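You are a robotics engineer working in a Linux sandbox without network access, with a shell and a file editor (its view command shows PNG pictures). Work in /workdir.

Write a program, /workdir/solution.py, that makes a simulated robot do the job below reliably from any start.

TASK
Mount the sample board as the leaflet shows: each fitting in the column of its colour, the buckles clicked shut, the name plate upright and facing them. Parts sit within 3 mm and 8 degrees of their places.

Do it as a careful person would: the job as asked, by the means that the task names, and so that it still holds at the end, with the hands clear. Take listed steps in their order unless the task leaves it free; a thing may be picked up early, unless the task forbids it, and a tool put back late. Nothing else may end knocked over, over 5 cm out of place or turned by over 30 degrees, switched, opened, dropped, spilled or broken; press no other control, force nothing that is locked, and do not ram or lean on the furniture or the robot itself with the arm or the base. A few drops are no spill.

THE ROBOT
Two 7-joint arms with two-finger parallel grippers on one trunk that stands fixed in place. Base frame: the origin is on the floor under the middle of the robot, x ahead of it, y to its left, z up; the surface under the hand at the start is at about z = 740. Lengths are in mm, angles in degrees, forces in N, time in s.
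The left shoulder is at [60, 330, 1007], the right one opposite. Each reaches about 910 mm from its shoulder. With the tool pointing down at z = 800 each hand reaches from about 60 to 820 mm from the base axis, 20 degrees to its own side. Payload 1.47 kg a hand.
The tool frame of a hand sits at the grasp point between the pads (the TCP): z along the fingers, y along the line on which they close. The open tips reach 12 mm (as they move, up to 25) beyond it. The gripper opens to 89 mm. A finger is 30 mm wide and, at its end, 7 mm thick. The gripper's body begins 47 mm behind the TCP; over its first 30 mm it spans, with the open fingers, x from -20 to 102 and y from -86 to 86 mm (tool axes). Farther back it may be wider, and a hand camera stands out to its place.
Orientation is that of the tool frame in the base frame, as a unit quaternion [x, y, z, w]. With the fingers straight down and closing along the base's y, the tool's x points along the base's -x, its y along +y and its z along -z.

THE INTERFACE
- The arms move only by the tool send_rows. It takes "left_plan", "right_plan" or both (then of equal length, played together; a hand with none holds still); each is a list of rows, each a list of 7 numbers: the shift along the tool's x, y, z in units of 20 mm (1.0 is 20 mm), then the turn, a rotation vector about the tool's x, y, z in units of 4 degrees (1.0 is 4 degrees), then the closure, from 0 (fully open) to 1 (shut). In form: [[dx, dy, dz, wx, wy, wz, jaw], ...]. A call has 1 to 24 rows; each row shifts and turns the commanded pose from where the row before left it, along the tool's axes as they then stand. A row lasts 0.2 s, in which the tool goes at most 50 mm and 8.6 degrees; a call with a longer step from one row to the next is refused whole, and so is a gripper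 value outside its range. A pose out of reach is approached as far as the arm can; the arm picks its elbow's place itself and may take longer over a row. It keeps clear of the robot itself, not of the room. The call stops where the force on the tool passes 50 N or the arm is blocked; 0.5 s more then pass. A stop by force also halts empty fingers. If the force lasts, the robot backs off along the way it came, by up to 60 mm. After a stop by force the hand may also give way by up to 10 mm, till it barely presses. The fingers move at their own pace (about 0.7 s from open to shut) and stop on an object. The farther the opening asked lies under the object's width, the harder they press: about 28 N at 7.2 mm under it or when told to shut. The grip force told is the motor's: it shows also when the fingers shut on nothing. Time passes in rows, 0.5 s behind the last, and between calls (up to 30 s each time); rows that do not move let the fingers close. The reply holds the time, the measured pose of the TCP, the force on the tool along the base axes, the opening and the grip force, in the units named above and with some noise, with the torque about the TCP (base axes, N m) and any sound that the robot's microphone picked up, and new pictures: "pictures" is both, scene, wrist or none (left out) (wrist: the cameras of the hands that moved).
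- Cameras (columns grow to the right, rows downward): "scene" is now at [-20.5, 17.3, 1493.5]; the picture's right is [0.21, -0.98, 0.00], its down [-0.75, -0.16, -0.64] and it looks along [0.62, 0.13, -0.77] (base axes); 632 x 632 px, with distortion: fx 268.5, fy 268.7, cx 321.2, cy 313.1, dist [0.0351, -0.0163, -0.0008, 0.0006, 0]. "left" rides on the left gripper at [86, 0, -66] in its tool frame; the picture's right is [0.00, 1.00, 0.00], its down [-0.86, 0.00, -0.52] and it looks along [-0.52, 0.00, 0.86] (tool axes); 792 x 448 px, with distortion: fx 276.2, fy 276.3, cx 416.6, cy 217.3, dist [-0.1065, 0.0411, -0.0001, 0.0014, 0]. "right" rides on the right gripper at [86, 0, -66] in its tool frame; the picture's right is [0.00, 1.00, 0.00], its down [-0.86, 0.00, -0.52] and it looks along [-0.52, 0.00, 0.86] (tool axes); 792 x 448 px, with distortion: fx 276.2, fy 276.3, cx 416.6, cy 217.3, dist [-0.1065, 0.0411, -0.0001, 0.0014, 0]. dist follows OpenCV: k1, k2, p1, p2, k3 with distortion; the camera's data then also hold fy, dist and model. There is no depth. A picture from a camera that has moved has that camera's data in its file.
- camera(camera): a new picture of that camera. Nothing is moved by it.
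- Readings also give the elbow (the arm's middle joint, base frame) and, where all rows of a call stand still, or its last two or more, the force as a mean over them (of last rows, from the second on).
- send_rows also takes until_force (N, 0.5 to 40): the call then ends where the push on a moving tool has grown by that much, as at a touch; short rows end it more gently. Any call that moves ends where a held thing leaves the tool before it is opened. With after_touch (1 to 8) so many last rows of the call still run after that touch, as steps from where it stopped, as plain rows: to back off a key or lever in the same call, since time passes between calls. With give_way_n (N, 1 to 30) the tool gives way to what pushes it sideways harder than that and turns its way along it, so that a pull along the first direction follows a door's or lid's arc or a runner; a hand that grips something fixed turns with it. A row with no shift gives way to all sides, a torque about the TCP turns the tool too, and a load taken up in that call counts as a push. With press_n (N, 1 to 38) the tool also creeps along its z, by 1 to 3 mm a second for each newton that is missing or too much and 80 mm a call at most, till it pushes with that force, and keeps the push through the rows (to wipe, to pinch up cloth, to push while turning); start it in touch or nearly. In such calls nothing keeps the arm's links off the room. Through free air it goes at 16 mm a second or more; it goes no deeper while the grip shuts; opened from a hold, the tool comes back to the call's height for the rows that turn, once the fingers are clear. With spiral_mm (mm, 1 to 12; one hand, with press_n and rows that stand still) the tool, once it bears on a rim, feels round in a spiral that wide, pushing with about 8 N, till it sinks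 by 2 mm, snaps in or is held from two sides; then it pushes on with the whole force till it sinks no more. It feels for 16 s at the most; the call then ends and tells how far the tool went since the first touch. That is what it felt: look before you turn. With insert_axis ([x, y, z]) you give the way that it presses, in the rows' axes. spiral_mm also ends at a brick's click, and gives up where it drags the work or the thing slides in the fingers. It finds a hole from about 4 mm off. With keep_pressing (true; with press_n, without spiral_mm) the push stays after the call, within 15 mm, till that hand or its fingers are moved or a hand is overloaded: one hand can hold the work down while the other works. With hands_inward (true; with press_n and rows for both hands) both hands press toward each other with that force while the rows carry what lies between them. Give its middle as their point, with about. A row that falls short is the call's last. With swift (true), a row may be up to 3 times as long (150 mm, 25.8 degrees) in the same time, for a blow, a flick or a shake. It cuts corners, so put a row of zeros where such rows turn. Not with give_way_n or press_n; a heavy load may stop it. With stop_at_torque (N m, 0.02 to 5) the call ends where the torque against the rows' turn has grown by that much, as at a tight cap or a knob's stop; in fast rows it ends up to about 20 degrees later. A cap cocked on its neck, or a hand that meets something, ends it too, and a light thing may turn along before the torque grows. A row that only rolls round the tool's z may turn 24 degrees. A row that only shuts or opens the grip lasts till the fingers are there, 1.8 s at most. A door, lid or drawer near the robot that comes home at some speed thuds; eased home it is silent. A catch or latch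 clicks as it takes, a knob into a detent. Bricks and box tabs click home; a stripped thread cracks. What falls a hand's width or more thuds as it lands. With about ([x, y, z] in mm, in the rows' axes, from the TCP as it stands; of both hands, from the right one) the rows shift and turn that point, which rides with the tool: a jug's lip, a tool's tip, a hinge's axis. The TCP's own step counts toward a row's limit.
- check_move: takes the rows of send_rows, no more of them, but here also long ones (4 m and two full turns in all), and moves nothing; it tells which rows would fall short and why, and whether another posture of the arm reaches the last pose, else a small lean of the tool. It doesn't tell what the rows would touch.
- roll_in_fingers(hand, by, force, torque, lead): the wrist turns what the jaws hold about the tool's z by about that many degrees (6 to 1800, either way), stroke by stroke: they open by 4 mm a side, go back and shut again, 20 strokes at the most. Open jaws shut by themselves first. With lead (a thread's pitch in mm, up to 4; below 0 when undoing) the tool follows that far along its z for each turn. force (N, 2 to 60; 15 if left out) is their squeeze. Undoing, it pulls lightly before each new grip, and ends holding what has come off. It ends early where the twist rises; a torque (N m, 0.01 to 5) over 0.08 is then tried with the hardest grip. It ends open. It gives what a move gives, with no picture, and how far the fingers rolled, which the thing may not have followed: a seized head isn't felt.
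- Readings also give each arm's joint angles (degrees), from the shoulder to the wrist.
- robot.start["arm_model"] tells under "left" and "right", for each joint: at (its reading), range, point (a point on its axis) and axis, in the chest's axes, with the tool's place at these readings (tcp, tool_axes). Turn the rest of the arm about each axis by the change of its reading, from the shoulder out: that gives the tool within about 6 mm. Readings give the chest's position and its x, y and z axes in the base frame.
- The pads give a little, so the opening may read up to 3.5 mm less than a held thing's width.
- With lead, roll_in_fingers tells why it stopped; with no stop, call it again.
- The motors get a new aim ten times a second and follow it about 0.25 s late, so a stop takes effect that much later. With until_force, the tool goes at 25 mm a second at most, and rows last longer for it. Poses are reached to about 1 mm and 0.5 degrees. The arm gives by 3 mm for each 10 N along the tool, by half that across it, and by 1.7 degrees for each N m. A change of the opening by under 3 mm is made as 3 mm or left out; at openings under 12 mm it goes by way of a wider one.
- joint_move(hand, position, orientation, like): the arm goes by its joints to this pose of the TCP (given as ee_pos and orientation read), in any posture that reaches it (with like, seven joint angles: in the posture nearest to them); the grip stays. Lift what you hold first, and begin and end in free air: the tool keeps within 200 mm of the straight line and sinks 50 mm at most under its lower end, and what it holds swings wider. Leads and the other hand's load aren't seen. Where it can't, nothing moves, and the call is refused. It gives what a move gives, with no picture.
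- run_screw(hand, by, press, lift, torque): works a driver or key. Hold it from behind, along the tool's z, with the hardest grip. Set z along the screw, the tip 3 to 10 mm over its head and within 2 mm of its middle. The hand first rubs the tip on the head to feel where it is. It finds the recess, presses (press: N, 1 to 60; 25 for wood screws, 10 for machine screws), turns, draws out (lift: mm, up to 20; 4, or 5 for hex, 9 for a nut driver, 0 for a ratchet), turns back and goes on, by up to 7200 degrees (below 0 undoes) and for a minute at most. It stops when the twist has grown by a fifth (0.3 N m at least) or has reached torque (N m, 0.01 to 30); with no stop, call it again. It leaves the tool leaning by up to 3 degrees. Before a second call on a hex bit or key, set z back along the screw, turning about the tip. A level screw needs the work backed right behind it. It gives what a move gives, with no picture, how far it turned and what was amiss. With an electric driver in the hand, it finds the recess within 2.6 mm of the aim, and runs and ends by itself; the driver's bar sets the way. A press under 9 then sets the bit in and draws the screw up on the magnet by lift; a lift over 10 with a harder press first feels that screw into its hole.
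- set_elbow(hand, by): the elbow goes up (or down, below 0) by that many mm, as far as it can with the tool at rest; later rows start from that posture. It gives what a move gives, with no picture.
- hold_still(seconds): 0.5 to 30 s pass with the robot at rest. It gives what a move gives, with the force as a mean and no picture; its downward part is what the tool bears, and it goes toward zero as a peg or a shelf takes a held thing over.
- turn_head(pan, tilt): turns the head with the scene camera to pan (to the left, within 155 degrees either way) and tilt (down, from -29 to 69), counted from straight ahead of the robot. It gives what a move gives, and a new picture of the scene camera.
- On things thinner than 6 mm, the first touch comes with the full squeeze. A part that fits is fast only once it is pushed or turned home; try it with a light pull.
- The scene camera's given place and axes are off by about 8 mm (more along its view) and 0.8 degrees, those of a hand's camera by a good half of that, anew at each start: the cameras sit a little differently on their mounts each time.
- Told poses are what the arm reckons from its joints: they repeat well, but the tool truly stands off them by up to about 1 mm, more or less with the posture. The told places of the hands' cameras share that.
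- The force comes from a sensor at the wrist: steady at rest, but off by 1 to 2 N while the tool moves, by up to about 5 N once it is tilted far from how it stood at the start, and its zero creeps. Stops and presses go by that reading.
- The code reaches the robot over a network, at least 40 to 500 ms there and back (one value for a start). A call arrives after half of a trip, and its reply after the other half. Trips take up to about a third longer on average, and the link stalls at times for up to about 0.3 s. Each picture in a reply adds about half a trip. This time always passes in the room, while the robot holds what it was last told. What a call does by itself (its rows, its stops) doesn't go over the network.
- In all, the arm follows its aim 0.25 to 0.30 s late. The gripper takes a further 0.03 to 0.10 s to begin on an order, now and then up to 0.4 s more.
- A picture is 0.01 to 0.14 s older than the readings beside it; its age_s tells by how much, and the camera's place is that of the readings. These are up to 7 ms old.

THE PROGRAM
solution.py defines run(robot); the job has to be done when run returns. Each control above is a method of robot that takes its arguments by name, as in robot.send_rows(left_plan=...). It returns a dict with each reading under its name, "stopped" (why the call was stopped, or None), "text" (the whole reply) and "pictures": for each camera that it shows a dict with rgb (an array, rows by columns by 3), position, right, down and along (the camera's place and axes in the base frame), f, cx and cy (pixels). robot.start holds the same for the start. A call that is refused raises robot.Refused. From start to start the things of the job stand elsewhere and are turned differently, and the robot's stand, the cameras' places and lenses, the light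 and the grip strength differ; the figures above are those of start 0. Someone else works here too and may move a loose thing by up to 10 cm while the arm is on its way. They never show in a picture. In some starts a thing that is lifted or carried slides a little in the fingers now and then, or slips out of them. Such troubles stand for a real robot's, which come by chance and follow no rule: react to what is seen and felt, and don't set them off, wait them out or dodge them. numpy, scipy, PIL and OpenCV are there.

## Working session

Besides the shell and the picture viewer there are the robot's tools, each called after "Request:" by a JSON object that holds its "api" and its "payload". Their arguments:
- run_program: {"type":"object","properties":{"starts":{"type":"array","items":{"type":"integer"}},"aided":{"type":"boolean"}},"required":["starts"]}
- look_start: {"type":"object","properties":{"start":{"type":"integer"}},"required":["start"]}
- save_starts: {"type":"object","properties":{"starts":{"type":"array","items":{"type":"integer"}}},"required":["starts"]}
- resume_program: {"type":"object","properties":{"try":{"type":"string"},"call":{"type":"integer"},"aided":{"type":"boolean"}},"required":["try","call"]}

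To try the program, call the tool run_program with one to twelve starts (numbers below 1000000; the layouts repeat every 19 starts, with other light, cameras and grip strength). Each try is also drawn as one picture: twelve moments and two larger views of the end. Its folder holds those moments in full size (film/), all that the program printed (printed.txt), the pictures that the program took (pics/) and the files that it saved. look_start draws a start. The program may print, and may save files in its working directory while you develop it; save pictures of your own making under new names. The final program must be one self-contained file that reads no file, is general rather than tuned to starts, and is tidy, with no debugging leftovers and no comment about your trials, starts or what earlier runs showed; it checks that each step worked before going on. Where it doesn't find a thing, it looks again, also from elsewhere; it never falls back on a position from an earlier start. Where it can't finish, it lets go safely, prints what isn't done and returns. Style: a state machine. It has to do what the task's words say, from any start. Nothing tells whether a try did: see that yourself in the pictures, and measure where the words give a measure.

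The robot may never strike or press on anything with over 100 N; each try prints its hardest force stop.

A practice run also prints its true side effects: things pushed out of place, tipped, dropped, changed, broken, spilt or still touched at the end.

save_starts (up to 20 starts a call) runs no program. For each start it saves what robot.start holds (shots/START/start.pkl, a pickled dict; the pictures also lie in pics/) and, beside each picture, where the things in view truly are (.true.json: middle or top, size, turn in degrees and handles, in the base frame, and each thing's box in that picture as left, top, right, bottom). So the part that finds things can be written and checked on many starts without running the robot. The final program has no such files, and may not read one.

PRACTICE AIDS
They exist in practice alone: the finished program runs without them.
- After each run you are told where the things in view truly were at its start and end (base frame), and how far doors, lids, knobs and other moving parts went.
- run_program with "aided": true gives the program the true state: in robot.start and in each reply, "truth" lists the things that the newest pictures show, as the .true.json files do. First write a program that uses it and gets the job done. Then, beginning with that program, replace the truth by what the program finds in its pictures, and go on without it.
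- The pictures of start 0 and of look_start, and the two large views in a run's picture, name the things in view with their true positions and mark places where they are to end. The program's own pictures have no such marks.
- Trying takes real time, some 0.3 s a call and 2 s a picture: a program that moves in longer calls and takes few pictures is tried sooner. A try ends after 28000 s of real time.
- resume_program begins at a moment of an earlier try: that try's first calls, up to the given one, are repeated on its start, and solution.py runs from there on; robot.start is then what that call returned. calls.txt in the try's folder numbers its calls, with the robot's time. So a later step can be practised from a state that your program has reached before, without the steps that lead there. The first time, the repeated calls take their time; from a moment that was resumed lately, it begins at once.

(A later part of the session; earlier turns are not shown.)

View /workdir/v/a.png

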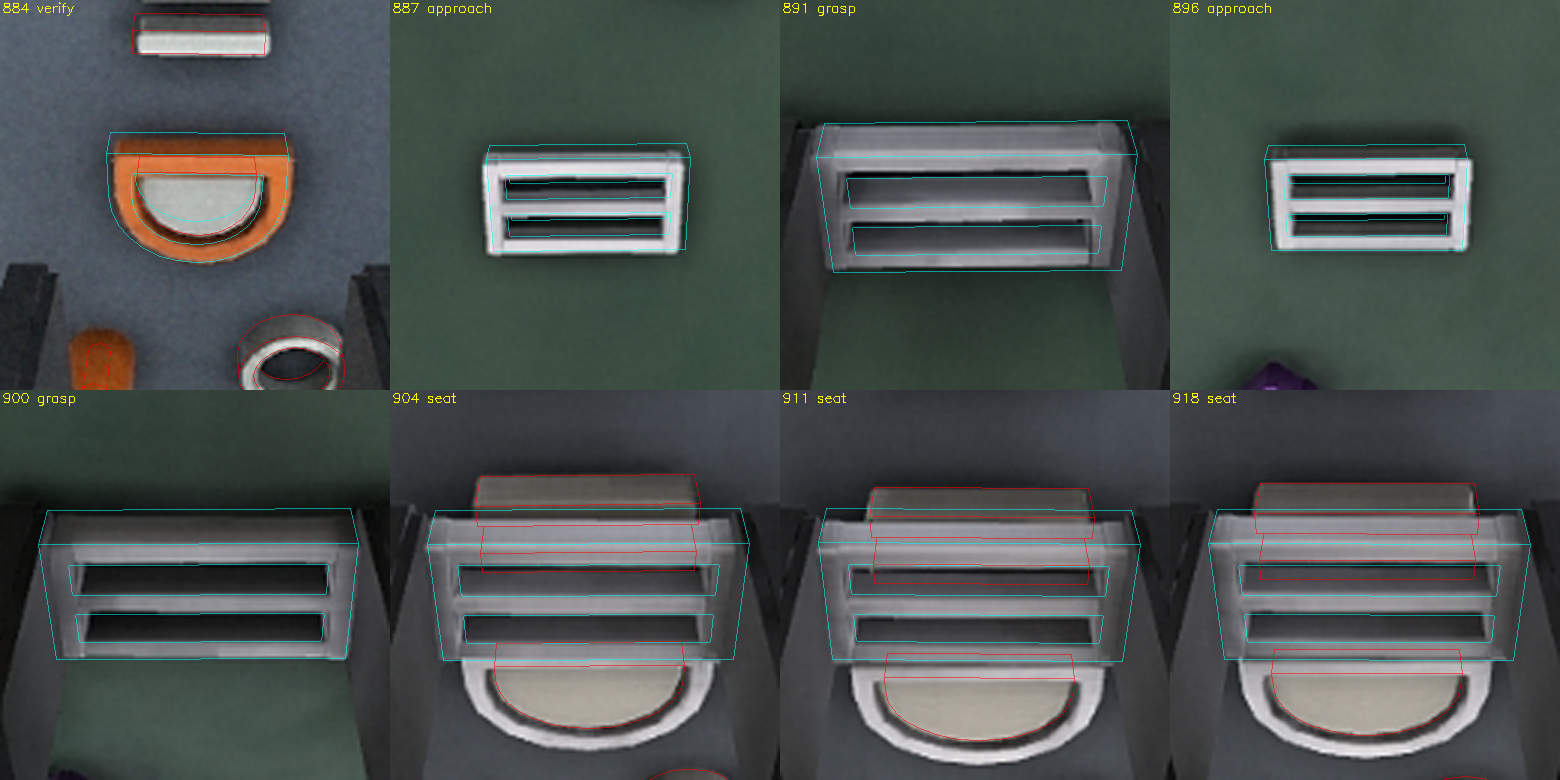

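```bash
cd /workdir && wc -l src/*.py && cat src/a_shapes.py src/b_vision.py
```

```text
  294 src/a_shapes.py
  203 src/b_vision.py
  217 src/c_find.py
  200 src/d_hand.py
  338 src/e_world.py
  177 src/f_plan.py
  359 src/g_job.py
   51 src/z_debug.py
 1839 total
"""Mounts the sample board in the leaflet's order.

Lengths are in mm and angles in degrees; poses are 4x4 matrices, in the base
frame unless named otherwise. The board's frame lies in the middle of its top,
x from the labels to the name plate. A part's frame lies in the middle of its
underside and has the board's axes once the part is mounted.
"""
import itertools

import cv2
import numpy as np
from scipy.ndimage import gaussian_filter1d, map_coordinates
from scipy.optimize import least_squares, linear_sum_assignment
from scipy.spatial.transform import Rotation

inv = np.linalg.inv
norm = np.linalg.norm


# ---------------------------------------------------------------- poses

def frame(x=0.0, y=0.0, z=0.0, yaw=0.0, pitch=0.0, roll=0.0):
    pose = np.eye(4)
    pose[:3, :3] = Rotation.from_euler('ZYX', [yaw, pitch, roll], degrees=True).as_matrix()
    pose[:3, 3] = x, y, z
    return pose


def from_twist(twist):
    """The pose of a shift and a rotation vector."""
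    pose = np.eye(4)
    pose[:3, :3] = cv2.Rodrigues(np.radians(np.asarray(twist[3:], float)))[0]
    pose[:3, 3] = twist[:3]
    return pose


def to_twist(pose):
    return np.r_[pose[:3, 3], Rotation.from_matrix(pose[:3, :3]).as_rotvec(degrees=True)]


def nudged(pose, twist):
    """The pose shifted along, and turned about, the base axes at its own origin."""
    out = pose.copy()
    out[:3, :3] = from_twist(twist)[:3, :3] @ pose[:3, :3]
    out[:3, 3] += twist[:3]
    return out


def shifted(pose, shift):
    out = pose.copy()
    out[:3, 3] += shift
    return out


def raised(pose, height):
    return shifted(pose, (0.0, 0.0, height))


def difference(pose, origin):
    """The twist that nudges origin to pose."""
    turn = Rotation.from_matrix(pose[:3, :3] @ origin[:3, :3].T)
    return np.r_[pose[:3, 3] - origin[:3, 3], turn.as_rotvec(degrees=True)]


def apply(pose, points):
    return np.asarray(points, float) @ pose[:3, :3].T + pose[:3, 3]


def heading(pose):
    return np.degrees(np.arctan2(pose[1, 0], pose[0, 0]))


def wrap(angle):
    return (angle + 180.0) % 360.0 - 180.0


# ---------------------------------------------------------------- shapes

def rectangle(x0, x1, y0, y1):
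    return np.array([(x0, y0), (x1, y0), (x1, y1), (x0, y1)], float)


def circle(radius, x=0.0, y=0.0, count=20):
    angles = np.arange(count) * 2 * np.pi / count
    return np.c_[x + radius * np.cos(angles), y + radius * np.sin(angles)]


def dee(back, straight, front, half_width):
    """A D's outline: flat at x = back, with straight sides up to x = straight."""
    angles = np.radians(np.linspace(-90, 90, 15))
    bow = np.c_[straight + (front - straight) * np.cos(angles), half_width * np.sin(angles)]
    return np.vstack([[(back, -half_width)], bow, [(back, half_width)]])


def mirrored(half):
    """A whole outline from its half on the +y side, given from +x to -x."""
    half = np.array(half, float)
    return np.vstack([half, half[::-1] * (1, -1)])


class Shape:
    """Flat faces in groups. Painting goes from the far group to the near one,
    and within a group from the walls to the caps."""

    def __init__(self):
        self.points = np.zeros((0, 3))
        self.loops, self.normals, self.centres = [], [], []
        self.groups, self.caps, self.inner = [], [], []

    def _ring(self, outline, z):
        first = len(self.points)
        self.points = np.vstack([self.points, np.c_[outline, np.broadcast_to(z, len(outline))]])
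        return np.arange(first, len(self.points))

    def _face(self, loops, normal, group, cap, inner=False):
        self.loops.append(loops)
        self.normals.append(np.array(normal) / norm(normal))
        self.centres.append(self.points[loops[0]].mean(0))
        self.groups.append(group)
        self.caps.append(cap)
        self.inner.append(inner)

    def _walls(self, low, high, group, inner):
        for i in range(len(low)):
            quad = np.array([low[i - 1], low[i], high[i], high[i - 1]])
            a, b, c, d = self.points[quad]
            self._face([quad], np.cross(c - a, d - b) * (-1 if inner else 1), group, False, inner)

    def tube(self, levels, holes=(), group=0):
        """A body through anticlockwise outlines at rising heights, with holes right through it."""
        rings = [self._ring(outline, z) for z, outline in levels]
        for low, high in zip(rings, rings[1:]):
            self._walls(low, high, group, False)
        bottom, top = [rings[0]], [rings[-1]]
        for hole in holes:
            bottom.append(self._ring(hole, levels[0][0]))
            top.append(self._ring(hole, levels[-1][0]))
            self._walls(bottom[-1], top[-1], group, True)
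        self._face(bottom, (0, 0, -1), group, True)
        self._face(top, (0, 0, 1), group, True)
        return self

    def prism(self, outline, z0, z1, holes=(), group=0):
        return self.tube([(z0, outline), (z1, outline)], holes, group)

    def opening(self, points, normal, group=0):
        """A dark opening in a wall."""
        self._face([self._ring(points[:, :2], points[:, 2])], normal, group, True, True)
        return self

    def done(self):
        self.normals, self.centres = np.array(self.normals), np.array(self.centres)
        self.groups, self.caps, self.inner = map(np.array, (self.groups, self.caps, self.inner))
        self.group_centres = np.array([self.centres[self.groups == g].mean(0) for g in self.groups])
        self.low, self.high = self.points.min(0), self.points.max(0)
        self.middle = (self.low + self.high) / 2
        return self


def plate_shape(_):
    return Shape().prism(rectangle(-5, 5, -50, 50), 0, 32).done()


def lock_shape(_):
    shape = Shape()
    for group, (radius, z0, z1) in enumerate(((8.0, 0, 21), (5.3, 21, 25), (7.3, 25, 30))):
        shape.prism(circle(radius), z0, z1, group=group)
    y, z = circle(3.0, 0, 12, 12).T
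    for side in (1, -1):
        shape.opening(np.c_[side * np.sqrt(64 - y ** 2), y, z], (side, 0, 0))
    return shape.done()


def cord_end_shape(_):
    profile = ((0, 7.5), (5, 7.9), (12, 7.3), (19, 6.0))
    return Shape().tube([(z, circle(radius)) for z, radius in profile], [circle(3.2)]).done()


def ring_depth(strap):
    return 18.5 + strap * 0.285


def ring_shape(strap):
    back, front = -ring_depth(strap) / 2, ring_depth(strap) / 2
    hole = dee(back + 4.5, back + 9.5, front - 4.5, strap / 2)
    return Shape().prism(dee(back, back + 9.5, front, strap / 2 + 4.5), 0, 8, [hole]).done()


def slider_shape(strap):
    half = strap / 2
    slots = [rectangle(-8, -2, -half, half), rectangle(2, 8, -half, half)]
    return Shape().prism(rectangle(-12, 12, -half - 4, half + 4), 0, 8, slots).done()


def housing_shape(strap):
    half, wide = strap / 2, strap / 2 + 5
    outline = mirrored([(23, wide - 1), (12, wide - 1), (12, wide), (7, wide), (2, wide - 7),
                        (-8, wide - 7), (-13.5, wide), (-23, wide)])
    shape = Shape().prism(outline, 0, 12, [rectangle(12, 18, -half, half)])
    y, z = rectangle(2 - wide, wide - 2, 2, 10).T
    return shape.opening(np.c_[np.full(4, -23.0), y, z], (-1, 0, 0)).done()


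def plug_shape(strap):
    half, wide = strap / 2, strap / 2 + 5
    outline = mirrored([(-2, wide), (-9.3, wide), (-9.3, wide - 1), (-26, wide - 1)])
    shape = Shape().prism(outline, 0, 12, [rectangle(-21, -9.3, -half, half)])
    shape.prism(rectangle(-17, -13.3, -half, half), 3, 9)
    prong = np.array([(-2, -7.3), (26, -7.3), (26, -6), (19, -3.3), (-2, -3.3)]) + (0, wide)
    middle = mirrored([(24, 0.7), (20, 2), (-2, 2)])
    for outline in (prong, prong[::-1] * (1, -1), middle):
        shape.prism(outline, 2.5, 9.5, group=1)
    return shape.done()


# ---------------------------------------------------------------- the board and its parts

TABLE_Z = 740.0
BOARD_THICKNESS = 16.0
BOARD_HALF = np.array([131.0, 149.0])
FIELD_HALF = np.array([126.5, 144.1])
COLUMNS = {'white': (38.0, -95.0), 'purple': (32.0, 0.0), 'orange': (25.0, 95.0)}  # strap, y
SHAPES = {'name plate': plate_shape, 'barrel lock': lock_shape, 'cord end': cord_end_shape,
          'strap ring': ring_shape, 'strap slider': slider_shape,
          'buckle housing': housing_shape, 'buckle prong': plug_shape}  # in the leaflet's order
HOLDER_HEIGHT = {'name plate': 8.3, 'barrel lock': 7.0, 'cord end': 13.0, 'strap ring': 6.0,
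                 'strap slider': 8.0, 'buckle housing': 8.0, 'buckle prong': 0.0}
BOSS_X = 39.4


def place_on_board(kind, colour):
    """Where a part belongs, in the board's frame."""
    if kind == 'name plate':
        return frame(120.5)
    strap, y = COLUMNS[colour]
    x, aside = {'barrel lock': (92.5, 22), 'cord end': (92.5, -22),
                'strap ring': (BOSS_X - 5.45 + ring_depth(strap) / 2, 0), 'strap slider': (6.5, 0),
                'buckle housing': (-44.5, 0), 'buckle prong': (-65.5, 0)}[kind]
    return frame(x, y + aside)


def label_outline(colour):
    y = COLUMNS[colour][1]
    return rectangle(-124.1, -110.0, y - 37.6, y + 37.6)


def holder_outlines():
    """Outline, holes and height of each holder on the board."""
    holders = [(rectangle(110.5, 130.5, -55, 55), [rectangle(114.8, 126.2, -50.8, 50.8)], 8.3)]
    for strap, y in COLUMNS.values():
        half = strap / 2 - 1.05
        for x in (-29.5, 1.5, 11.5):
            holders.append((rectangle(x - 2.15, x + 2.15, y - half, y + half), [], 8.0))
        front = BOSS_X + ring_depth(strap) - 10.9
        holders.append((dee(BOSS_X, BOSS_X + 3.9, front, half) + (0, y), [], 6.0))
        holders.append((circle(12, 92.5, y + 22), [circle(8.6, 92.5, y + 22)], 7.0))
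        holders.append((circle(2.6, 92.5, y - 22, 8), [], 12.5))
    return holders


def holders_shape():
    shape = Shape()
    for outline, holes, height in holder_outlines():
        shape.prism(outline, 0, height, holes)
    return shape.done()


HOLDERS = holders_shape()


# ---------------------------------------------------------------- the gripper

JAW_SPAN = 88.8


def tip_depth(opening):
    """How far the finger tips reach beyond the TCP."""
    return np.interp(opening, [0, 8, 22, 36, 49, 62, 76, 89],
                     [24.3, 25.1, 25.3, 24.6, 22.9, 20.7, 17.2, 12.4])


def finger_boxes(opening):
    """The fingers as boxes (x0, x1, y0, y1, z0, z1) in the tool frame."""
    tip, pad = tip_depth(opening), opening / 2
    knuckle = np.interp(opening, [8, 27, 53, 89], [57, 65, 75, 87])
    one = [(pad, pad + 7, tip - 10, tip), (pad, pad + 13, tip - 36, tip - 10),
           (pad, pad + 24, tip - 48, tip - 36), (pad, (pad + 24 + knuckle) / 2, tip - 56, tip - 48),
           (pad, knuckle, -100, tip - 56)]
    return [(-15, 15, min(s * y0, s * y1), max(s * y0, s * y1), z0, z1)
            for y0, y1, z0, z1 in one for s in (1, -1)]


BODY_BOXES = [(-24, 32, -54, 54, -75, -47), (-40, 40, -54, 54, -330, -62),
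              (30, 113, -16, 16, -110, -60), (-58, -30, -30, 30, -125, -78)]


# ---------------------------------------------------------------- pictures

MAT_COLOUR = np.array([73.0, 90.0, 73.0])
FEATURES = {'orange': (1, 0, -1), 'purple': (0.3, -1, 0.7), 'white': (0.4, 0, 0.4),
            'yellow': (0.5, 0.5, -1)}


class View:
    """One picture with its camera. mount corrects the camera's told pose."""

    def __init__(self, picture, mount=np.eye(4), tool=None, opening=JAW_SPAN):
        self.rgb = np.asarray(picture['rgb'])[..., :3].astype(np.float32)
        self.size = np.array(self.rgb.shape[1::-1])
        self.focal = np.array([picture['f'], picture.get('fy', picture['f'])])
        self.centre = np.array([picture['cx'], picture['cy']])
        self.dist = np.array(picture.get('dist', np.zeros(5)), float)
        u, _, v = np.linalg.svd(np.column_stack([picture[k] for k in ('right', 'down', 'along')]))
        self.told = np.eye(4)
        self.told[:3, :3], self.told[:3, 3] = u @ v, picture['position']
        self.pose = self.told @ mount
        self.tool, self.opening = tool, opening
        self._classes = None

    def project(self, points):
        local = (np.asarray(points, float) - self.pose[:3, 3]) @ self.pose[:3, :3]
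        depth = np.maximum(local[..., 2], 1.0)
        x, y = local[..., 0] / depth, local[..., 1] / depth
        k1, k2, p1, p2, k3 = self.dist
        r = np.minimum(x * x + y * y, 4.0)
        gain = 1 + r * (k1 + r * (k2 + r * k3))
        bent = np.stack([x * gain + 2 * p1 * x * y + p2 * (r + 2 * x * x),
                         y * gain + p1 * (r + 2 * y * y) + 2 * p2 * x * y], -1)
        return np.clip(bent * self.focal + self.centre, -9999, 9999)

    def at_height(self, pixels, z):
        """Where the pixels' rays meet the level z."""
        matrix = np.diag([*self.focal, 1.0])
        matrix[:2, 2] = self.centre
        flat = cv2.undistortPointsIter(np.array(pixels, float).reshape(-1, 1, 2), matrix,
                                       self.dist, None, None, (3, 40, 1e-6))[:, 0]
        rays = np.c_[flat, np.ones(len(flat))] @ self.pose[:3, :3].T
        reach = (z - self.pose[2, 3]) / np.minimum(rays[:, 2], -0.02)
        return self.pose[:3, 3] + rays * reach[:, None]

    def lookup(self, image, points, outside=0):
        """The values of a picture-sized image at these points."""
        pixels = np.rint(self.project(points)).astype(int)
        inside = np.all((pixels >= 0) & (pixels < self.size), -1)
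        pixels[~inside] = 0
        values = image[pixels[..., 1], pixels[..., 0]]
        values[~inside] = outside
        return values

    def cover(self, bodies, grow=0):
        """The mask of some convex bodies, each given by its points."""
        mask = np.zeros(self.rgb.shape[:2], np.uint8)
        for points in bodies:
            hull = cv2.convexHull(np.rint(self.project(points) * 8).astype(np.int32))
            cv2.fillConvexPoly(mask, hull, 1, shift=3)
        return grown(mask, grow)

    def hand_mask(self, grow):
        if self.tool is None:
            return self.cover([])
        boxes = [box[:4] + (max(box[4], -75), box[5])
                 for box in finger_boxes(self.opening) + BODY_BOXES[:1]]
        return self.cover([apply(self.tool, list(itertools.product(b[:2], b[2:4], b[4:])))
                           for b in boxes], grow)

    @property
    def classes(self):
        """Masks by colour, balanced on the green mat where enough of it shows."""
        if self._classes is None:
            smooth = cv2.GaussianBlur(self.rgb, (0, 0), 0.8) + 1
            r, g, b = cv2.split(smooth)
            green = (g > 1.08 * r) & (g > 1.05 * b) & (g > 45)
            if green.mean() > 0.02:
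                r, g, b = cv2.split((smooth * MAT_COLOUR / np.median(smooth[green], 0)).astype('f'))
            low, high = np.minimum(np.minimum(r, g), b), np.maximum(np.maximum(r, g), b)
            warm = (r > 1.6 * b) & (r - b > 35)
            self._classes = {
                'mat': (g > 1.1 * r) & (g > 1.1 * b) & (g > 25) & (g < 170),
                'field': (b > 1.02 * r) & (b > 0.98 * g) & (high < 1.35 * low) & (g > 45) & (g < 175),
                'orange': warm & (g < 0.7 * r),
                'yellow': warm & (g >= 0.74 * r) & (g < 1.02 * r),
                'purple': (b > 1.35 * g) & (r > 1.1 * g) & (b - g > 22),
                'white': (low > 115) & (high < 1.16 * low)}
        return self._classes


def grown(mask, pixels):
    disc = cv2.getStructuringElement(cv2.MORPH_ELLIPSE, (2 * pixels + 1,) * 2)
    return cv2.dilate(mask.astype(np.uint8), disc) > 0


def paint(view, shape, pose, box, fine=3):
    """Draws a shape into a box (left, top, right, bottom) of the view. The channels tell how
    much of each pixel is top, wall and inside, and which way the wall faces."""
    eye = (view.pose[:3, 3] - pose[:3, 3]) @ pose[:3, :3]
    sight = eye - shape.centres
    front = np.flatnonzero(np.einsum('ij,ij->i', sight, shape.normals) > 0)
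    nearness = np.where(shape.caps, -np.einsum('ij,ij->i', sight, shape.normals),
                        -norm(sight, axis=1))
    order = np.lexsort((nearness[front], shape.caps[front],
                        -norm(eye - shape.group_centres[front], axis=1)))
    normals = shape.normals @ pose[:3, :3].T
    across = np.cross(pose[:3, :3] @ eye, (0, 0, 1))
    up = np.clip(normals[:, 2], 0, 1)
    outer = ~shape.inner
    colours = np.c_[up * outer, (1 - up) * outer, shape.inner,
                    0.5 + 0.5 * outer * (normals @ across) / (norm(across) + 1e-9)] * 254
    pixels = view.project(apply(pose, shape.points)) - box[:2]
    pixels = np.rint(((pixels + 0.5) * fine - 0.5) * 16).astype(np.int32)
    width, height = box[2] - box[0], box[3] - box[1]
    canvas = np.zeros((height * fine, width * fine, 4), np.uint8)
    canvas[..., 3] = 127
    colours = colours.tolist()
    for i in front[order]:
        cv2.fillPoly(canvas, [pixels[loop] for loop in shape.loops[i]], colours[i], shift=4)
    canvas = cv2.resize(canvas, (width, height), interpolation=cv2.INTER_AREA)
    return (canvas.astype(np.float32) - np.float32([0, 0, 0, 127])) / 254


def box_around(view, points, margin):
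    pixels = view.project(points)
    low = np.clip(np.floor(pixels.min(0)) - margin, 0, view.size - 2)
    high = np.clip(np.ceil(pixels.max(0)) + margin + 1, low + 2, view.size)
    return np.r_[low, high].astype(int)


def crop(image, box):
    return image[box[1]:box[3], box[0]:box[2]]


def shaded(layers, colour):
    """A likely look of painted layers: a bright top, dimmer walls and a dark inside."""
    return layers[..., :3] @ np.float32((1, 0.25, 0) if colour == 'white' else (1, 0.55, 0.2))


def feature(view, colour, box):
    return crop(view.rgb, box) @ np.float32(FEATURES[colour])


def fit_shape(view, shape, pose, freedoms, backdrop=(), rounds=5):
    """Moves a shape along the twists in freedoms till its shaded drawing matches the picture.
    backdrop: (shape, pose) of things behind it. Returns the pose and the share of the picture's
    contrast that the shape explains."""
    box = box_around(view, apply(pose, shape.points), 8)
    image = crop(view.rgb, box).reshape(-1, 3)
    behind = [paint(view, *thing, box, 2)[..., :3] for thing in backdrop]
    behind = np.dstack(behind + [crop(view.hand_mask(0), box).astype(np.float32)])
    rows, columns = np.indices(behind.shape[:2], np.float32) / max(behind.shape)
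    behind = np.dstack([behind, np.ones_like(rows), rows, columns])

    def basis(at, blur):
        layers = paint(view, shape, at, box)
        solid = layers[..., :3].sum(2)
        ground = np.dstack([behind, cv2.GaussianBlur(solid, (0, 0), 3)]) * (1 - solid[..., None])
        stack = cv2.GaussianBlur(np.dstack([layers, ground]), (0, 0), blur)
        return stack.reshape(len(image), -1), solid

    def solve(design, target, weight):
        weighted = design * weight[:, None]
        gram = (weighted.T @ design).astype(float)
        return np.linalg.solve(gram + 1e-2 * np.eye(len(gram)), weighted.T @ target)

    def pixel_step(twist):
        points = shape.points[::3]
        moved = view.project(apply(nudged(pose, twist * 0.01), points))
        return 0.007 / norm(moved - view.project(apply(pose, points)), axis=1).max()

    steps = [twist * pixel_step(twist) for twist in np.array(freedoms, float)]
    score = 0.0
    for turn in range(rounds + 1):
        blur = 1.3 if turn < 2 else 0.9
        design, solid = basis(pose, blur)
        near = grown(solid > 0.5, 5).ravel().astype(np.float32)
        if solid.sum() < 12:
            return pose, 0.0
        miss = norm(image - design @ solve(design, image, near), axis=1)
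        scale = max(2.5 * np.median(miss[near > 0]), 25.0)
        weight = near / (1 + (miss / scale) ** 2).astype(np.float32)
        colours = solve(design, image, weight)
        rest = image - design @ colours
        if turn == rounds:
            without = image - behind.reshape(len(image), -1) @ solve(
                behind.reshape(len(image), -1), image, weight)
            score = 1 - (weight @ (rest ** 2).sum(1)) / (weight @ (without ** 2).sum(1) + 1e-6)
            break
        slopes = np.stack([(basis(nudged(pose, s), blur)[0] - basis(nudged(pose, -s), blur)[0])
                           @ colours / 2 for s in steps], -1)
        for k in range(len(steps)):
            slopes[..., k] -= design @ solve(design, slopes[..., k], weight)
        gram = np.einsum('p,pck,pcl->kl', weight, slopes, slopes, optimize=True)
        pull = np.einsum('p,pck,pc->k', weight, slopes, rest, optimize=True)
        amounts = np.linalg.solve(gram + np.eye(len(steps)) * (1e-3 * np.trace(gram) + 1), pull)
        pose = nudged(pose, np.clip(amounts, -3, 3) @ np.array(steps))
    return pose, score


ON_A_LEVEL = [(1, 0, 0, 0, 0, 0), (0, 1, 0, 0, 0, 0), (0, 0, 0, 0, 0, 1)]
```

```bash
cd /workdir && cat src/c_find.py src/d_hand.py
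```

```text
# ---------------------------------------------------------------- finding the board

def board_drawing(yaw, scale):
    """The board from above in rough colours, rows along x and columns along y, and its mask."""
    half = int(norm(BOARD_HALF) * scale) + 8
    canvas = np.zeros((2 * half + 1, 2 * half + 1, 3), np.float32) + np.float32(MAT_COLOUR)
    (x, y), (fx, fy) = BOARD_HALF, FIELD_HALF
    paints = {'white': (215, 215, 215), 'purple': (150, 85, 180), 'orange': (205, 115, 60)}
    layers = [(rectangle(-x, x, -y, y), (170, 125, 85)), (rectangle(-fx, fx, -fy, fy), (100, 103, 112))]
    layers += [(label_outline(colour), paints[colour]) for colour in COLUMNS]
    layers += [(outline, (180, 178, 170)) for outline, _, _ in holder_outlines()]
    for outline, colour in layers:
        pixels = outline @ frame(yaw=yaw)[:2, :2].T * scale + half
        cv2.fillPoly(canvas, [np.rint(pixels[:, ::-1] * 8).astype(np.int32)], colour, shift=3)
    edge = int(np.max(np.abs(frame(yaw=yaw)[:2, :2]) @ BOARD_HALF) * scale) + 5
    return canvas[half - edge:half + edge + 1, half - edge:half + edge + 1]


def contrasts(rgb):
    """Colour differences and brightness, without their slow changes."""
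    r, g, b = cv2.split(np.log(rgb + 20))
    image = cv2.GaussianBlur(np.dstack([2 * (r - g), 2 * (b - g), 0.5 * g]), (0, 0), 1.0)
    return image - cv2.GaussianBlur(image, (0, 0), 8)


def spot_board(view, z, centre, reach, yaws, scale=0.4):
    """The board's rough pose within reach of centre, and how well it matches."""
    steps = np.arange(-reach - 210, reach + 210, 1 / scale)
    x, y = np.meshgrid(steps + centre[0], steps + centre[1], indexing='ij')
    pixels = view.project(np.dstack([x, y, np.full_like(x, z)])).astype(np.float32)
    plan = cv2.remap(cv2.GaussianBlur(view.rgb, (0, 0), 0.8), pixels, None, cv2.INTER_LINEAR)
    seen = cv2.remap((~view.hand_mask(12)).astype(np.uint8), pixels, None, cv2.INTER_NEAREST) > 0
    plan[~seen] = MAT_COLOUR
    plan = contrasts(plan) * ~grown(~seen, 2)[..., None]
    plan += np.random.default_rng(0).normal(0, 0.01, plan.shape).astype(np.float32)
    best = (None, 0.0)
    for yaw in yaws:
        drawing = contrasts(board_drawing(yaw, scale))
        _, score, _, corner = cv2.minMaxLoc(cv2.matchTemplate(plan, drawing, cv2.TM_CCORR_NORMED))
        if score > best[1]:
            row, column = corner[1] + len(drawing) // 2, corner[0] + len(drawing) // 2
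            best = (frame(x[row, column], y[row, column], z, yaw), score)
    return best


def edge_samples(outline, z, outward, channel, spacing):
    """Rows of point, normal from bright to dark, and the channel that shows the edge."""
    rows = []
    for a, b in zip(outline, np.roll(outline, -1, 0)):
        length = norm(b - a)
        count = max(1, int(length / spacing))
        normal = outward * np.array([b[1] - a[1], a[0] - b[0]]) / length
        rows += [(*(a + (b - a) * (i + 0.5) / count), z, *normal, 0, channel) for i in range(count)]
    return rows


def board_edges():
    rows = edge_samples(rectangle(*np.outer(FIELD_HALF, (-1, 1)).ravel()), 0, -1, 1, 6)
    for colour in COLUMNS:
        rows += edge_samples(label_outline(colour), 0, 1, 2, 5)
    for outline, holes, height in holder_outlines():
        if height < 10:
            rows += edge_samples(outline, height, 1, 0, 4)
            for hole in holes:
                rows += edge_samples(hole, height, -1, 0, 4)
    rows = np.array(rows)
    return rows[:, :3], rows[:, 3:6], rows[:, 6].astype(int)


BOARD_EDGES = board_edges()


def find_edges(view, channels, points, normals, kinds, reach):
    """The nearest strong edge across each sample: its pixel, its normal and whether there is one."""
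    pixels = view.project(points)
    along = view.project(points + np.cross((0, 0, 0.1), normals)) - pixels
    across = along[:, ::-1] * (1, -1) / (norm(along, axis=1)[:, None] + 1e-9)
    across *= np.sign(((view.project(points + 0.1 * normals) - pixels) * across).sum(1))[:, None]
    offsets = np.arange(-reach - 1.5, reach + 1.51, 0.25)
    line = pixels[:, None] + across[:, None] * offsets[:, None]
    layer = np.broadcast_to(kinds[:, None], line.shape[:2])
    profile = map_coordinates(channels, [layer, line[..., 1], line[..., 0]], order=1, mode='nearest')
    fall = -4 * gaussian_filter1d(profile, 2, axis=1, order=1, mode='nearest')
    peak = np.argmax(fall[:, 6:-6], 1) + 6
    a, b, c = (fall[np.arange(len(peak)), peak + k] for k in (-1, 0, 1))
    offset = offsets[peak] + 0.25 * np.clip(0.5 * (a - c) / (a - 2 * b + c - 1e-9), -1, 1)
    return pixels + across * offset[:, None], across, (b > 5) & (b >= a) & (b >= c)


def fit_board(view, board, hidden, reaches, doubt):
    """The board's pose as this view has it, and the share of its visible edges that agree.
    doubt: how far (mm, degrees) the camera may stand off its pose."""
    points, normals, kinds = BOARD_EDGES
    free = ~hidden
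    free[:4], free[-4:], free[:, :25], free[:, -25:] = False, False, False, False
    shown = view.lookup(free, apply(board, points), False)
    if shown.sum() < 40:
        return board, 0.0
    points, normals = apply(board, points[shown]), normals[shown] @ board[:3, :3].T
    kinds = kinds[shown]
    rgb = view.rgb
    channels = np.stack([rgb.mean(2), rgb[..., 0] - rgb[..., 2], rgb.max(2)])
    start, twist = view.pose, np.zeros(6)
    prior = 1 / np.repeat(doubt, 3) ** 2

    def misses(trial):
        view.pose = start @ from_twist(trial)
        return ((view.project(points) - found) * across).sum(1)

    for reach in reaches:
        view.pose = start @ from_twist(twist)
        found, across, good = find_edges(view, channels, points, normals, kinds[:], reach)
        slopes = np.stack([(misses(twist + step) - misses(twist)) * 1e3
                           for step in np.eye(6) * 1e-3], 1)
        scale = max(0.3, reach / 6)
        for _ in range(4):
            miss = misses(twist)
            weight = good * 0.1 / (scale ** 2 + miss ** 2)
            twist = twist - np.linalg.solve(slopes.T @ (slopes * weight[:, None]) + np.diag(prior),
                                            slopes.T @ (weight * miss) + prior * twist)
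    share = np.mean(good & (np.abs(misses(twist)) < 0.6))
    corrected, view.pose = view.pose, start
    return start @ inv(corrected) @ board, share


def solve_mount(sightings, board):
    """The camera's mount and the board's pose from several (told camera pose, board in the
    camera's frame). The board is level and keeps its height."""
    def unpack(x):
        return from_twist(x[:6]), nudged(board, np.array([x[6], x[7], 0, 0, 0, x[8]]))

    def misses(x):
        mount, at = unpack(x)
        noise = np.repeat((0.4, 0.08), 3)
        rows = [to_twist(inv(told @ mount) @ at @ inv(seen)) / noise for told, seen in sightings]
        return np.concatenate(rows + [x[:6] / np.repeat((10.0, 1.0), 3)])

    result = least_squares(misses, np.zeros(9), loss='soft_l1')
    return (*unpack(result.x), np.sqrt(np.mean(result.fun ** 2)))


# ---------------------------------------------------------------- finding the parts

class Blob:
    """A patch of one colour in a view."""

    def __init__(self, view, colour, labels, index, stats):
        left, top, width, height, self.area = stats
        self.view, self.colour = view, colour
        self.box = np.r_[np.maximum((left - 13, top - 13), 0),
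                         np.minimum((left + width + 13, top + height + 13), view.size)]
        self.mask = crop(labels, self.box) == index
        self.centre = np.array([left + (width - 1) / 2, top + (height - 1) / 2])
        self.span = np.hypot(width, height)
        self.rim = grown(self.mask, 6) & ~grown(self.mask, 3)
        self._image = None

    @property
    def image(self):
        """The patch's colour feature with everything else around it levelled out."""
        if self._image is None:
            image = feature(self.view, self.colour, self.box)
            level = np.median(image[self.rim])
            self._image = np.float32(grown(self.mask, 3) * np.maximum(image - level, 0))
        return self._image

    def match(self, shape, pose, slack=5):
        """How well the shape matches, and its pose after the best shift of up to slack pixels."""
        box = self.box + (slack, slack, -slack, -slack)
        drawing = shaded(paint(self.view, shape, pose, box, 2), self.colour)
        drawing = cv2.GaussianBlur(drawing, (0, 0), 1.0)
        if drawing.std() < 1e-3:
            return 0.0, pose
        _, score, _, corner = cv2.minMaxLoc(
            cv2.matchTemplate(self.image, drawing, cv2.TM_CCOEFF_NORMED))
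        middle = apply(pose, shape.middle)
        moved = self.view.at_height(self.view.project(middle) + corner - slack, middle[2])[0]
        return score, shifted(pose, moved - middle)


def find_blobs(view, ignore):
    """Whole patches in the parts' colours that lie on the mat or the board."""
    classes, blobs = view.classes, []
    hand = view.hand_mask(4)
    ground = classes['mat'] | classes['field'] | ignore
    for colour in FEATURES:
        mask = cv2.morphologyEx((classes[colour] & ~ignore).astype(np.uint8), cv2.MORPH_CLOSE,
                                np.ones((3, 3), np.uint8))
        count, labels, stats, _ = cv2.connectedComponentsWithStats(mask)
        for index in range(1, count):
            left, top, width, height, area = stats[index]
            if area < 30 or max(width, height) > 330 or min(left, top) < 2 \
                    or np.any(np.array([left + width, top + height]) > view.size - 2):
                continue
            blob = Blob(view, colour, labels, index, stats[index])
            if not crop(hand, blob.box)[blob.mask].any() \
                    and crop(ground, blob.box)[blob.rim].mean() > 0.55:
                blobs.append(blob)
    return blobs


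def identify(blob, options, level):
    """The best (score, pose) for each of the options (shape, rest, yaws) that could be the blob."""
    view, results = blob.view, []
    for shape, rest, yaws in options:
        middle = apply(rest, shape.middle)
        spot = view.at_height(blob.centre, level + middle[2])[0]
        trials = []
        for yaw in yaws:
            pose = frame(spot[0], spot[1], level, yaw) @ shifted(rest, (-middle[0], -middle[1], 0))
            span = norm(np.ptp(view.project(apply(pose, shape.points)), axis=0))
            if 0.6 * span - 3 < blob.span < 1.25 * span + 3:
                trials.append(blob.match(shape, pose))
        results.append(max(trials, key=lambda trial: trial[0], default=(0.0, None)))
    return results


# ---------------------------------------------------------------- the hands

DOWN = np.diag([-1.0, 1.0, -1.0, 1.0])
WRIST_BEHIND, WRIST_ASIDE, ARM_LENGTH = 246.8, 76.0, 645.0
CARRY_Z = 845.0


def split_turn(pose):
    """A tool's orientation as a yaw and a lean (a rotation vector) off straight down."""
    turn = Rotation.from_matrix((pose @ DOWN)[:3, :3])
    _, _, z, w = turn.as_quat()
    yaw = np.degrees(2 * np.arctan2(z, w))
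    return yaw, (Rotation.from_euler('z', -yaw, degrees=True) * turn).as_rotvec(degrees=True)


class Hand:
    """One arm with its gripper and camera. Its poses are the told ones raised by lift,
    which puts the table at TABLE_Z."""

    def __init__(self, robot, name, readings):
        self.robot, self.name, self.readings = robot, name, readings
        self.side = 1 if name == 'left' else -1
        self.model = robot.start['arm_model'][name]
        self.chest = np.array(robot.start['chest position'], float)
        self.lift = 0.0
        self.mount = np.eye(4)
        self.jaw = 0.0
        self.aim = self.tool
        self.parked = False
        self.heard = ''

    @property
    def tool(self):
        pose = np.eye(4)
        pose[:3, :3] = Rotation.from_quat(self.readings[self.name + '_orientation']).as_matrix()
        pose[:3, 3] = self.readings[self.name + '_ee_pos']
        return raised(pose, self.lift)

    @property
    def opening(self):
        return self.readings[self.name + '_width']

    @property
    def force(self):
        return np.array(self.readings[self.name + '_contact_force'])

    @property
    def shoulder(self):
        return self.chest + self.model['point'][0] + (0, 0, self.lift)

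    def azimuth(self, point):
        return np.degrees(np.arctan2(point[1] - self.shoulder[1], point[0] - self.shoulder[0]))

    def winding(self, pose):
        """How far the last joint stands from its end, about."""
        return (self.side * (split_turn(pose)[0] - self.azimuth(pose[:3, 3])) + 7) % 360 - 7

    def downward(self, point, winding):
        return frame(*point, self.azimuth(point) + self.side * winding) @ DOWN

    def spare_reach(self, pose):
        offset = pose[:3, 3] - WRIST_BEHIND * pose[:3, 2] - self.shoulder
        along = offset @ pose[:3, 2]
        return ARM_LENGTH - np.hypot(norm(offset - along * pose[:3, 2]) - WRIST_ASIDE, along)

    def reaches(self, pose):
        lean = norm(split_turn(pose)[1])
        return (self.spare_reach(pose) >= 0 and 6 + lean / 3 <= self.winding(pose) <= 340 - lean / 3
                and norm((pose[:3, 3] - WRIST_BEHIND * pose[:3, 2] - self.shoulder)[:2]) > 195
                and self.side * pose[1, 3] > -240)

    def within_reach(self, pose):
        """The pose, drawn toward the shoulder as far as it has to be."""
        inward = (self.shoulder - pose[:3, 3]) * (1, 1, 0)
        for _ in range(200):
            if self.spare_reach(pose) >= 0:
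                break
            pose = shifted(pose, 2 * inward / norm(inward))
        return pose

    def line(self, start, goal, step=40.0, turn=8.0):
        """Poses on the straight way, which turn the wrist the way that it can."""
        yaws = [self.azimuth(p[:3, 3]) + self.side * self.winding(p) for p in (start, goal)]
        leans = [split_turn(p)[1] for p in (start, goal)]
        count = int(np.ceil(max(norm(goal[:3, 3] - start[:3, 3]) / step, 1e-3,
                                (abs(yaws[1] - yaws[0]) + norm(leans[1] - leans[0])) / turn)))
        return [frame(*(start[:3, 3] + t * (goal[:3, 3] - start[:3, 3])), np.interp(t, (0, 1), yaws))
                @ from_twist(np.r_[0, 0, 0, leans[0] + t * (leans[1] - leans[0])]) @ DOWN
                for t in np.arange(1, count + 1) / count]

    def through(self, start, waypoints, step=40.0):
        return [pose for a, b in zip([start] + waypoints, waypoints) for pose in self.line(a, b, step)]

    def take(self, reply):
        self.readings.update({key: value for key, value in reply.items() if key != 'pictures'})
        self.heard += reply.get('text', '')
        return reply

    def follow(self, poses, **options):
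        """Sends the poses as rows. Returns why the robot stopped, or None."""
        self.parked = False
        for first in range(0, len(poses), 24):
            stations = [self.aim] + poses[first:first + 24]
            rows = [(to_twist(inv(a) @ b) / np.repeat((20, 4), 3)).tolist() + [float(self.jaw)]
                    for a, b in zip(stations, stations[1:])]
            reply = self.take(self.robot.send_rows(**{self.name + '_plan': rows}, **options))
            if reply['stopped']:
                self.aim = self.nearest_station(stations)
                return reply['stopped']
            self.aim = stations[-1]
        return None

    def nearest_station(self, stations):
        """The pose on the way through the stations that the tool got to."""
        tool, best = self.tool, []
        for a, b in zip(stations, stations[1:]):
            scale = np.repeat((1, 3), 3)
            step, done = difference(b, a), difference(tool, a) * scale
            part = np.clip(done @ (step * scale) / (norm(step * scale) ** 2 + 1e-9), 0, 1)
            best.append((norm(done - part * step * scale), nudged(a, part * step)))
        off, pose = min(best, key=lambda entry: entry[0])
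        return pose if off < 3 else tool

    def go(self, *waypoints):
        """Moves through free air; true if the tool got there."""
        if self.follow(self.through(self.aim, list(waypoints))):
            return False
        miss = difference(waypoints[-1], self.tool)
        if norm(miss[:3]) > 2.5 or norm(miss[3:]) > 1.5:
            self.aim = self.tool
            if self.follow(self.line(self.aim, waypoints[-1])):
                return False
            miss = difference(waypoints[-1], self.tool)
        return norm(miss[:3]) < 4 and norm(miss[3:]) < 2.5

    def feel(self, shift, force, step):
        """Moves straight till the push grows by force; true if something stopped it."""
        count = int(np.ceil(norm(shift) / step)) or 1
        poses = [shifted(self.aim, np.array(shift) * (i + 1) / count) for i in range(count)]
        return self.follow(poses, until_force=force) is not None

    def align(self, goal, slack, turn_slack):
        """Brings the measured pose onto goal; true if it is within the slack (mm, degrees).
        The motors pass over tiny steps, so each correction goes by way of a short hop."""
        for attempt in range(7):
            miss = difference(goal, self.tool)
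            if norm(miss[:2]) <= slack and abs(miss[5]) <= turn_slack and norm(miss[3:5]) < 0.8:
                return True
            aim = nudged(self.aim, miss * (1.0 if attempt == 0 else 0.7))
            inward = np.sign(self.shoulder - aim[:3, 3])[:2]
            hop = np.r_[2.5 * inward, 3, 0, 0, 1.5 * (abs(miss[5]) > turn_slack)]
            if self.follow(self.line(self.aim, nudged(aim, hop)) + [aim]):
                break
        return False

    def set_opening(self, width):
        self.jaw = float(np.clip(1 - width / JAW_SPAN, 0, 1))
        self.follow([self.aim])

    def view_of(self, picture):
        picture = dict(picture, position=np.array(picture['position']) + (0, 0, self.lift))
        return View(picture, self.mount, self.tool, self.opening)

    def look(self):
        """A picture with the arm at rest."""
        rows = [[0.0] * 6 + [self.jaw]]
        reply = self.take(self.robot.send_rows(**{self.name + '_plan': rows}, pictures='wrist'))
        return self.view_of(reply['pictures'][self.name])

    def forward_kinematics(self, joints):
        pose = np.eye(4)
        for point, axis, angle in zip(self.model['point'], self.model['axis'],
                                      np.asarray(joints) - self.model['at']):
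            turn = from_twist(np.r_[0, 0, 0, np.array(axis) / norm(axis) * angle])
            pose = pose @ frame(*point) @ turn @ frame(*-np.array(point))
        end = frame(*self.model['tcp'])
        end[:3, :3] = np.array(self.model['tool_axes']).T
        return shifted(pose @ end, self.chest + (0, 0, self.lift))

    def tidy_posture(self, pose):
        """Goes to pose by the joints, with the elbow upright over the line to the tool."""
        def misses(joints):
            miss = difference(self.forward_kinematics(joints), pose) * np.repeat((1, 5), 3)
            return np.r_[miss, joints[2]]

        seed = [-self.side * self.azimuth(pose[:3, 3]), 0, 0, 100, 0, 70, self.winding(pose) - 178]
        joints = least_squares(misses, seed).x
        self.take(self.robot.joint_move(
            hand=self.name, position=raised(pose, -self.lift)[:3, 3].tolist(),
            orientation=Rotation.from_matrix(pose[:3, :3]).as_quat().tolist(), like=joints.tolist()))
        self.aim = pose

    @property
    def twisted(self):
        return abs(self.readings[self.name + '_joint angles'][2]) > 40

    def resting_pose(self):
        return self.downward((340.0, 470.0 * self.side, 950.0), 40)
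```

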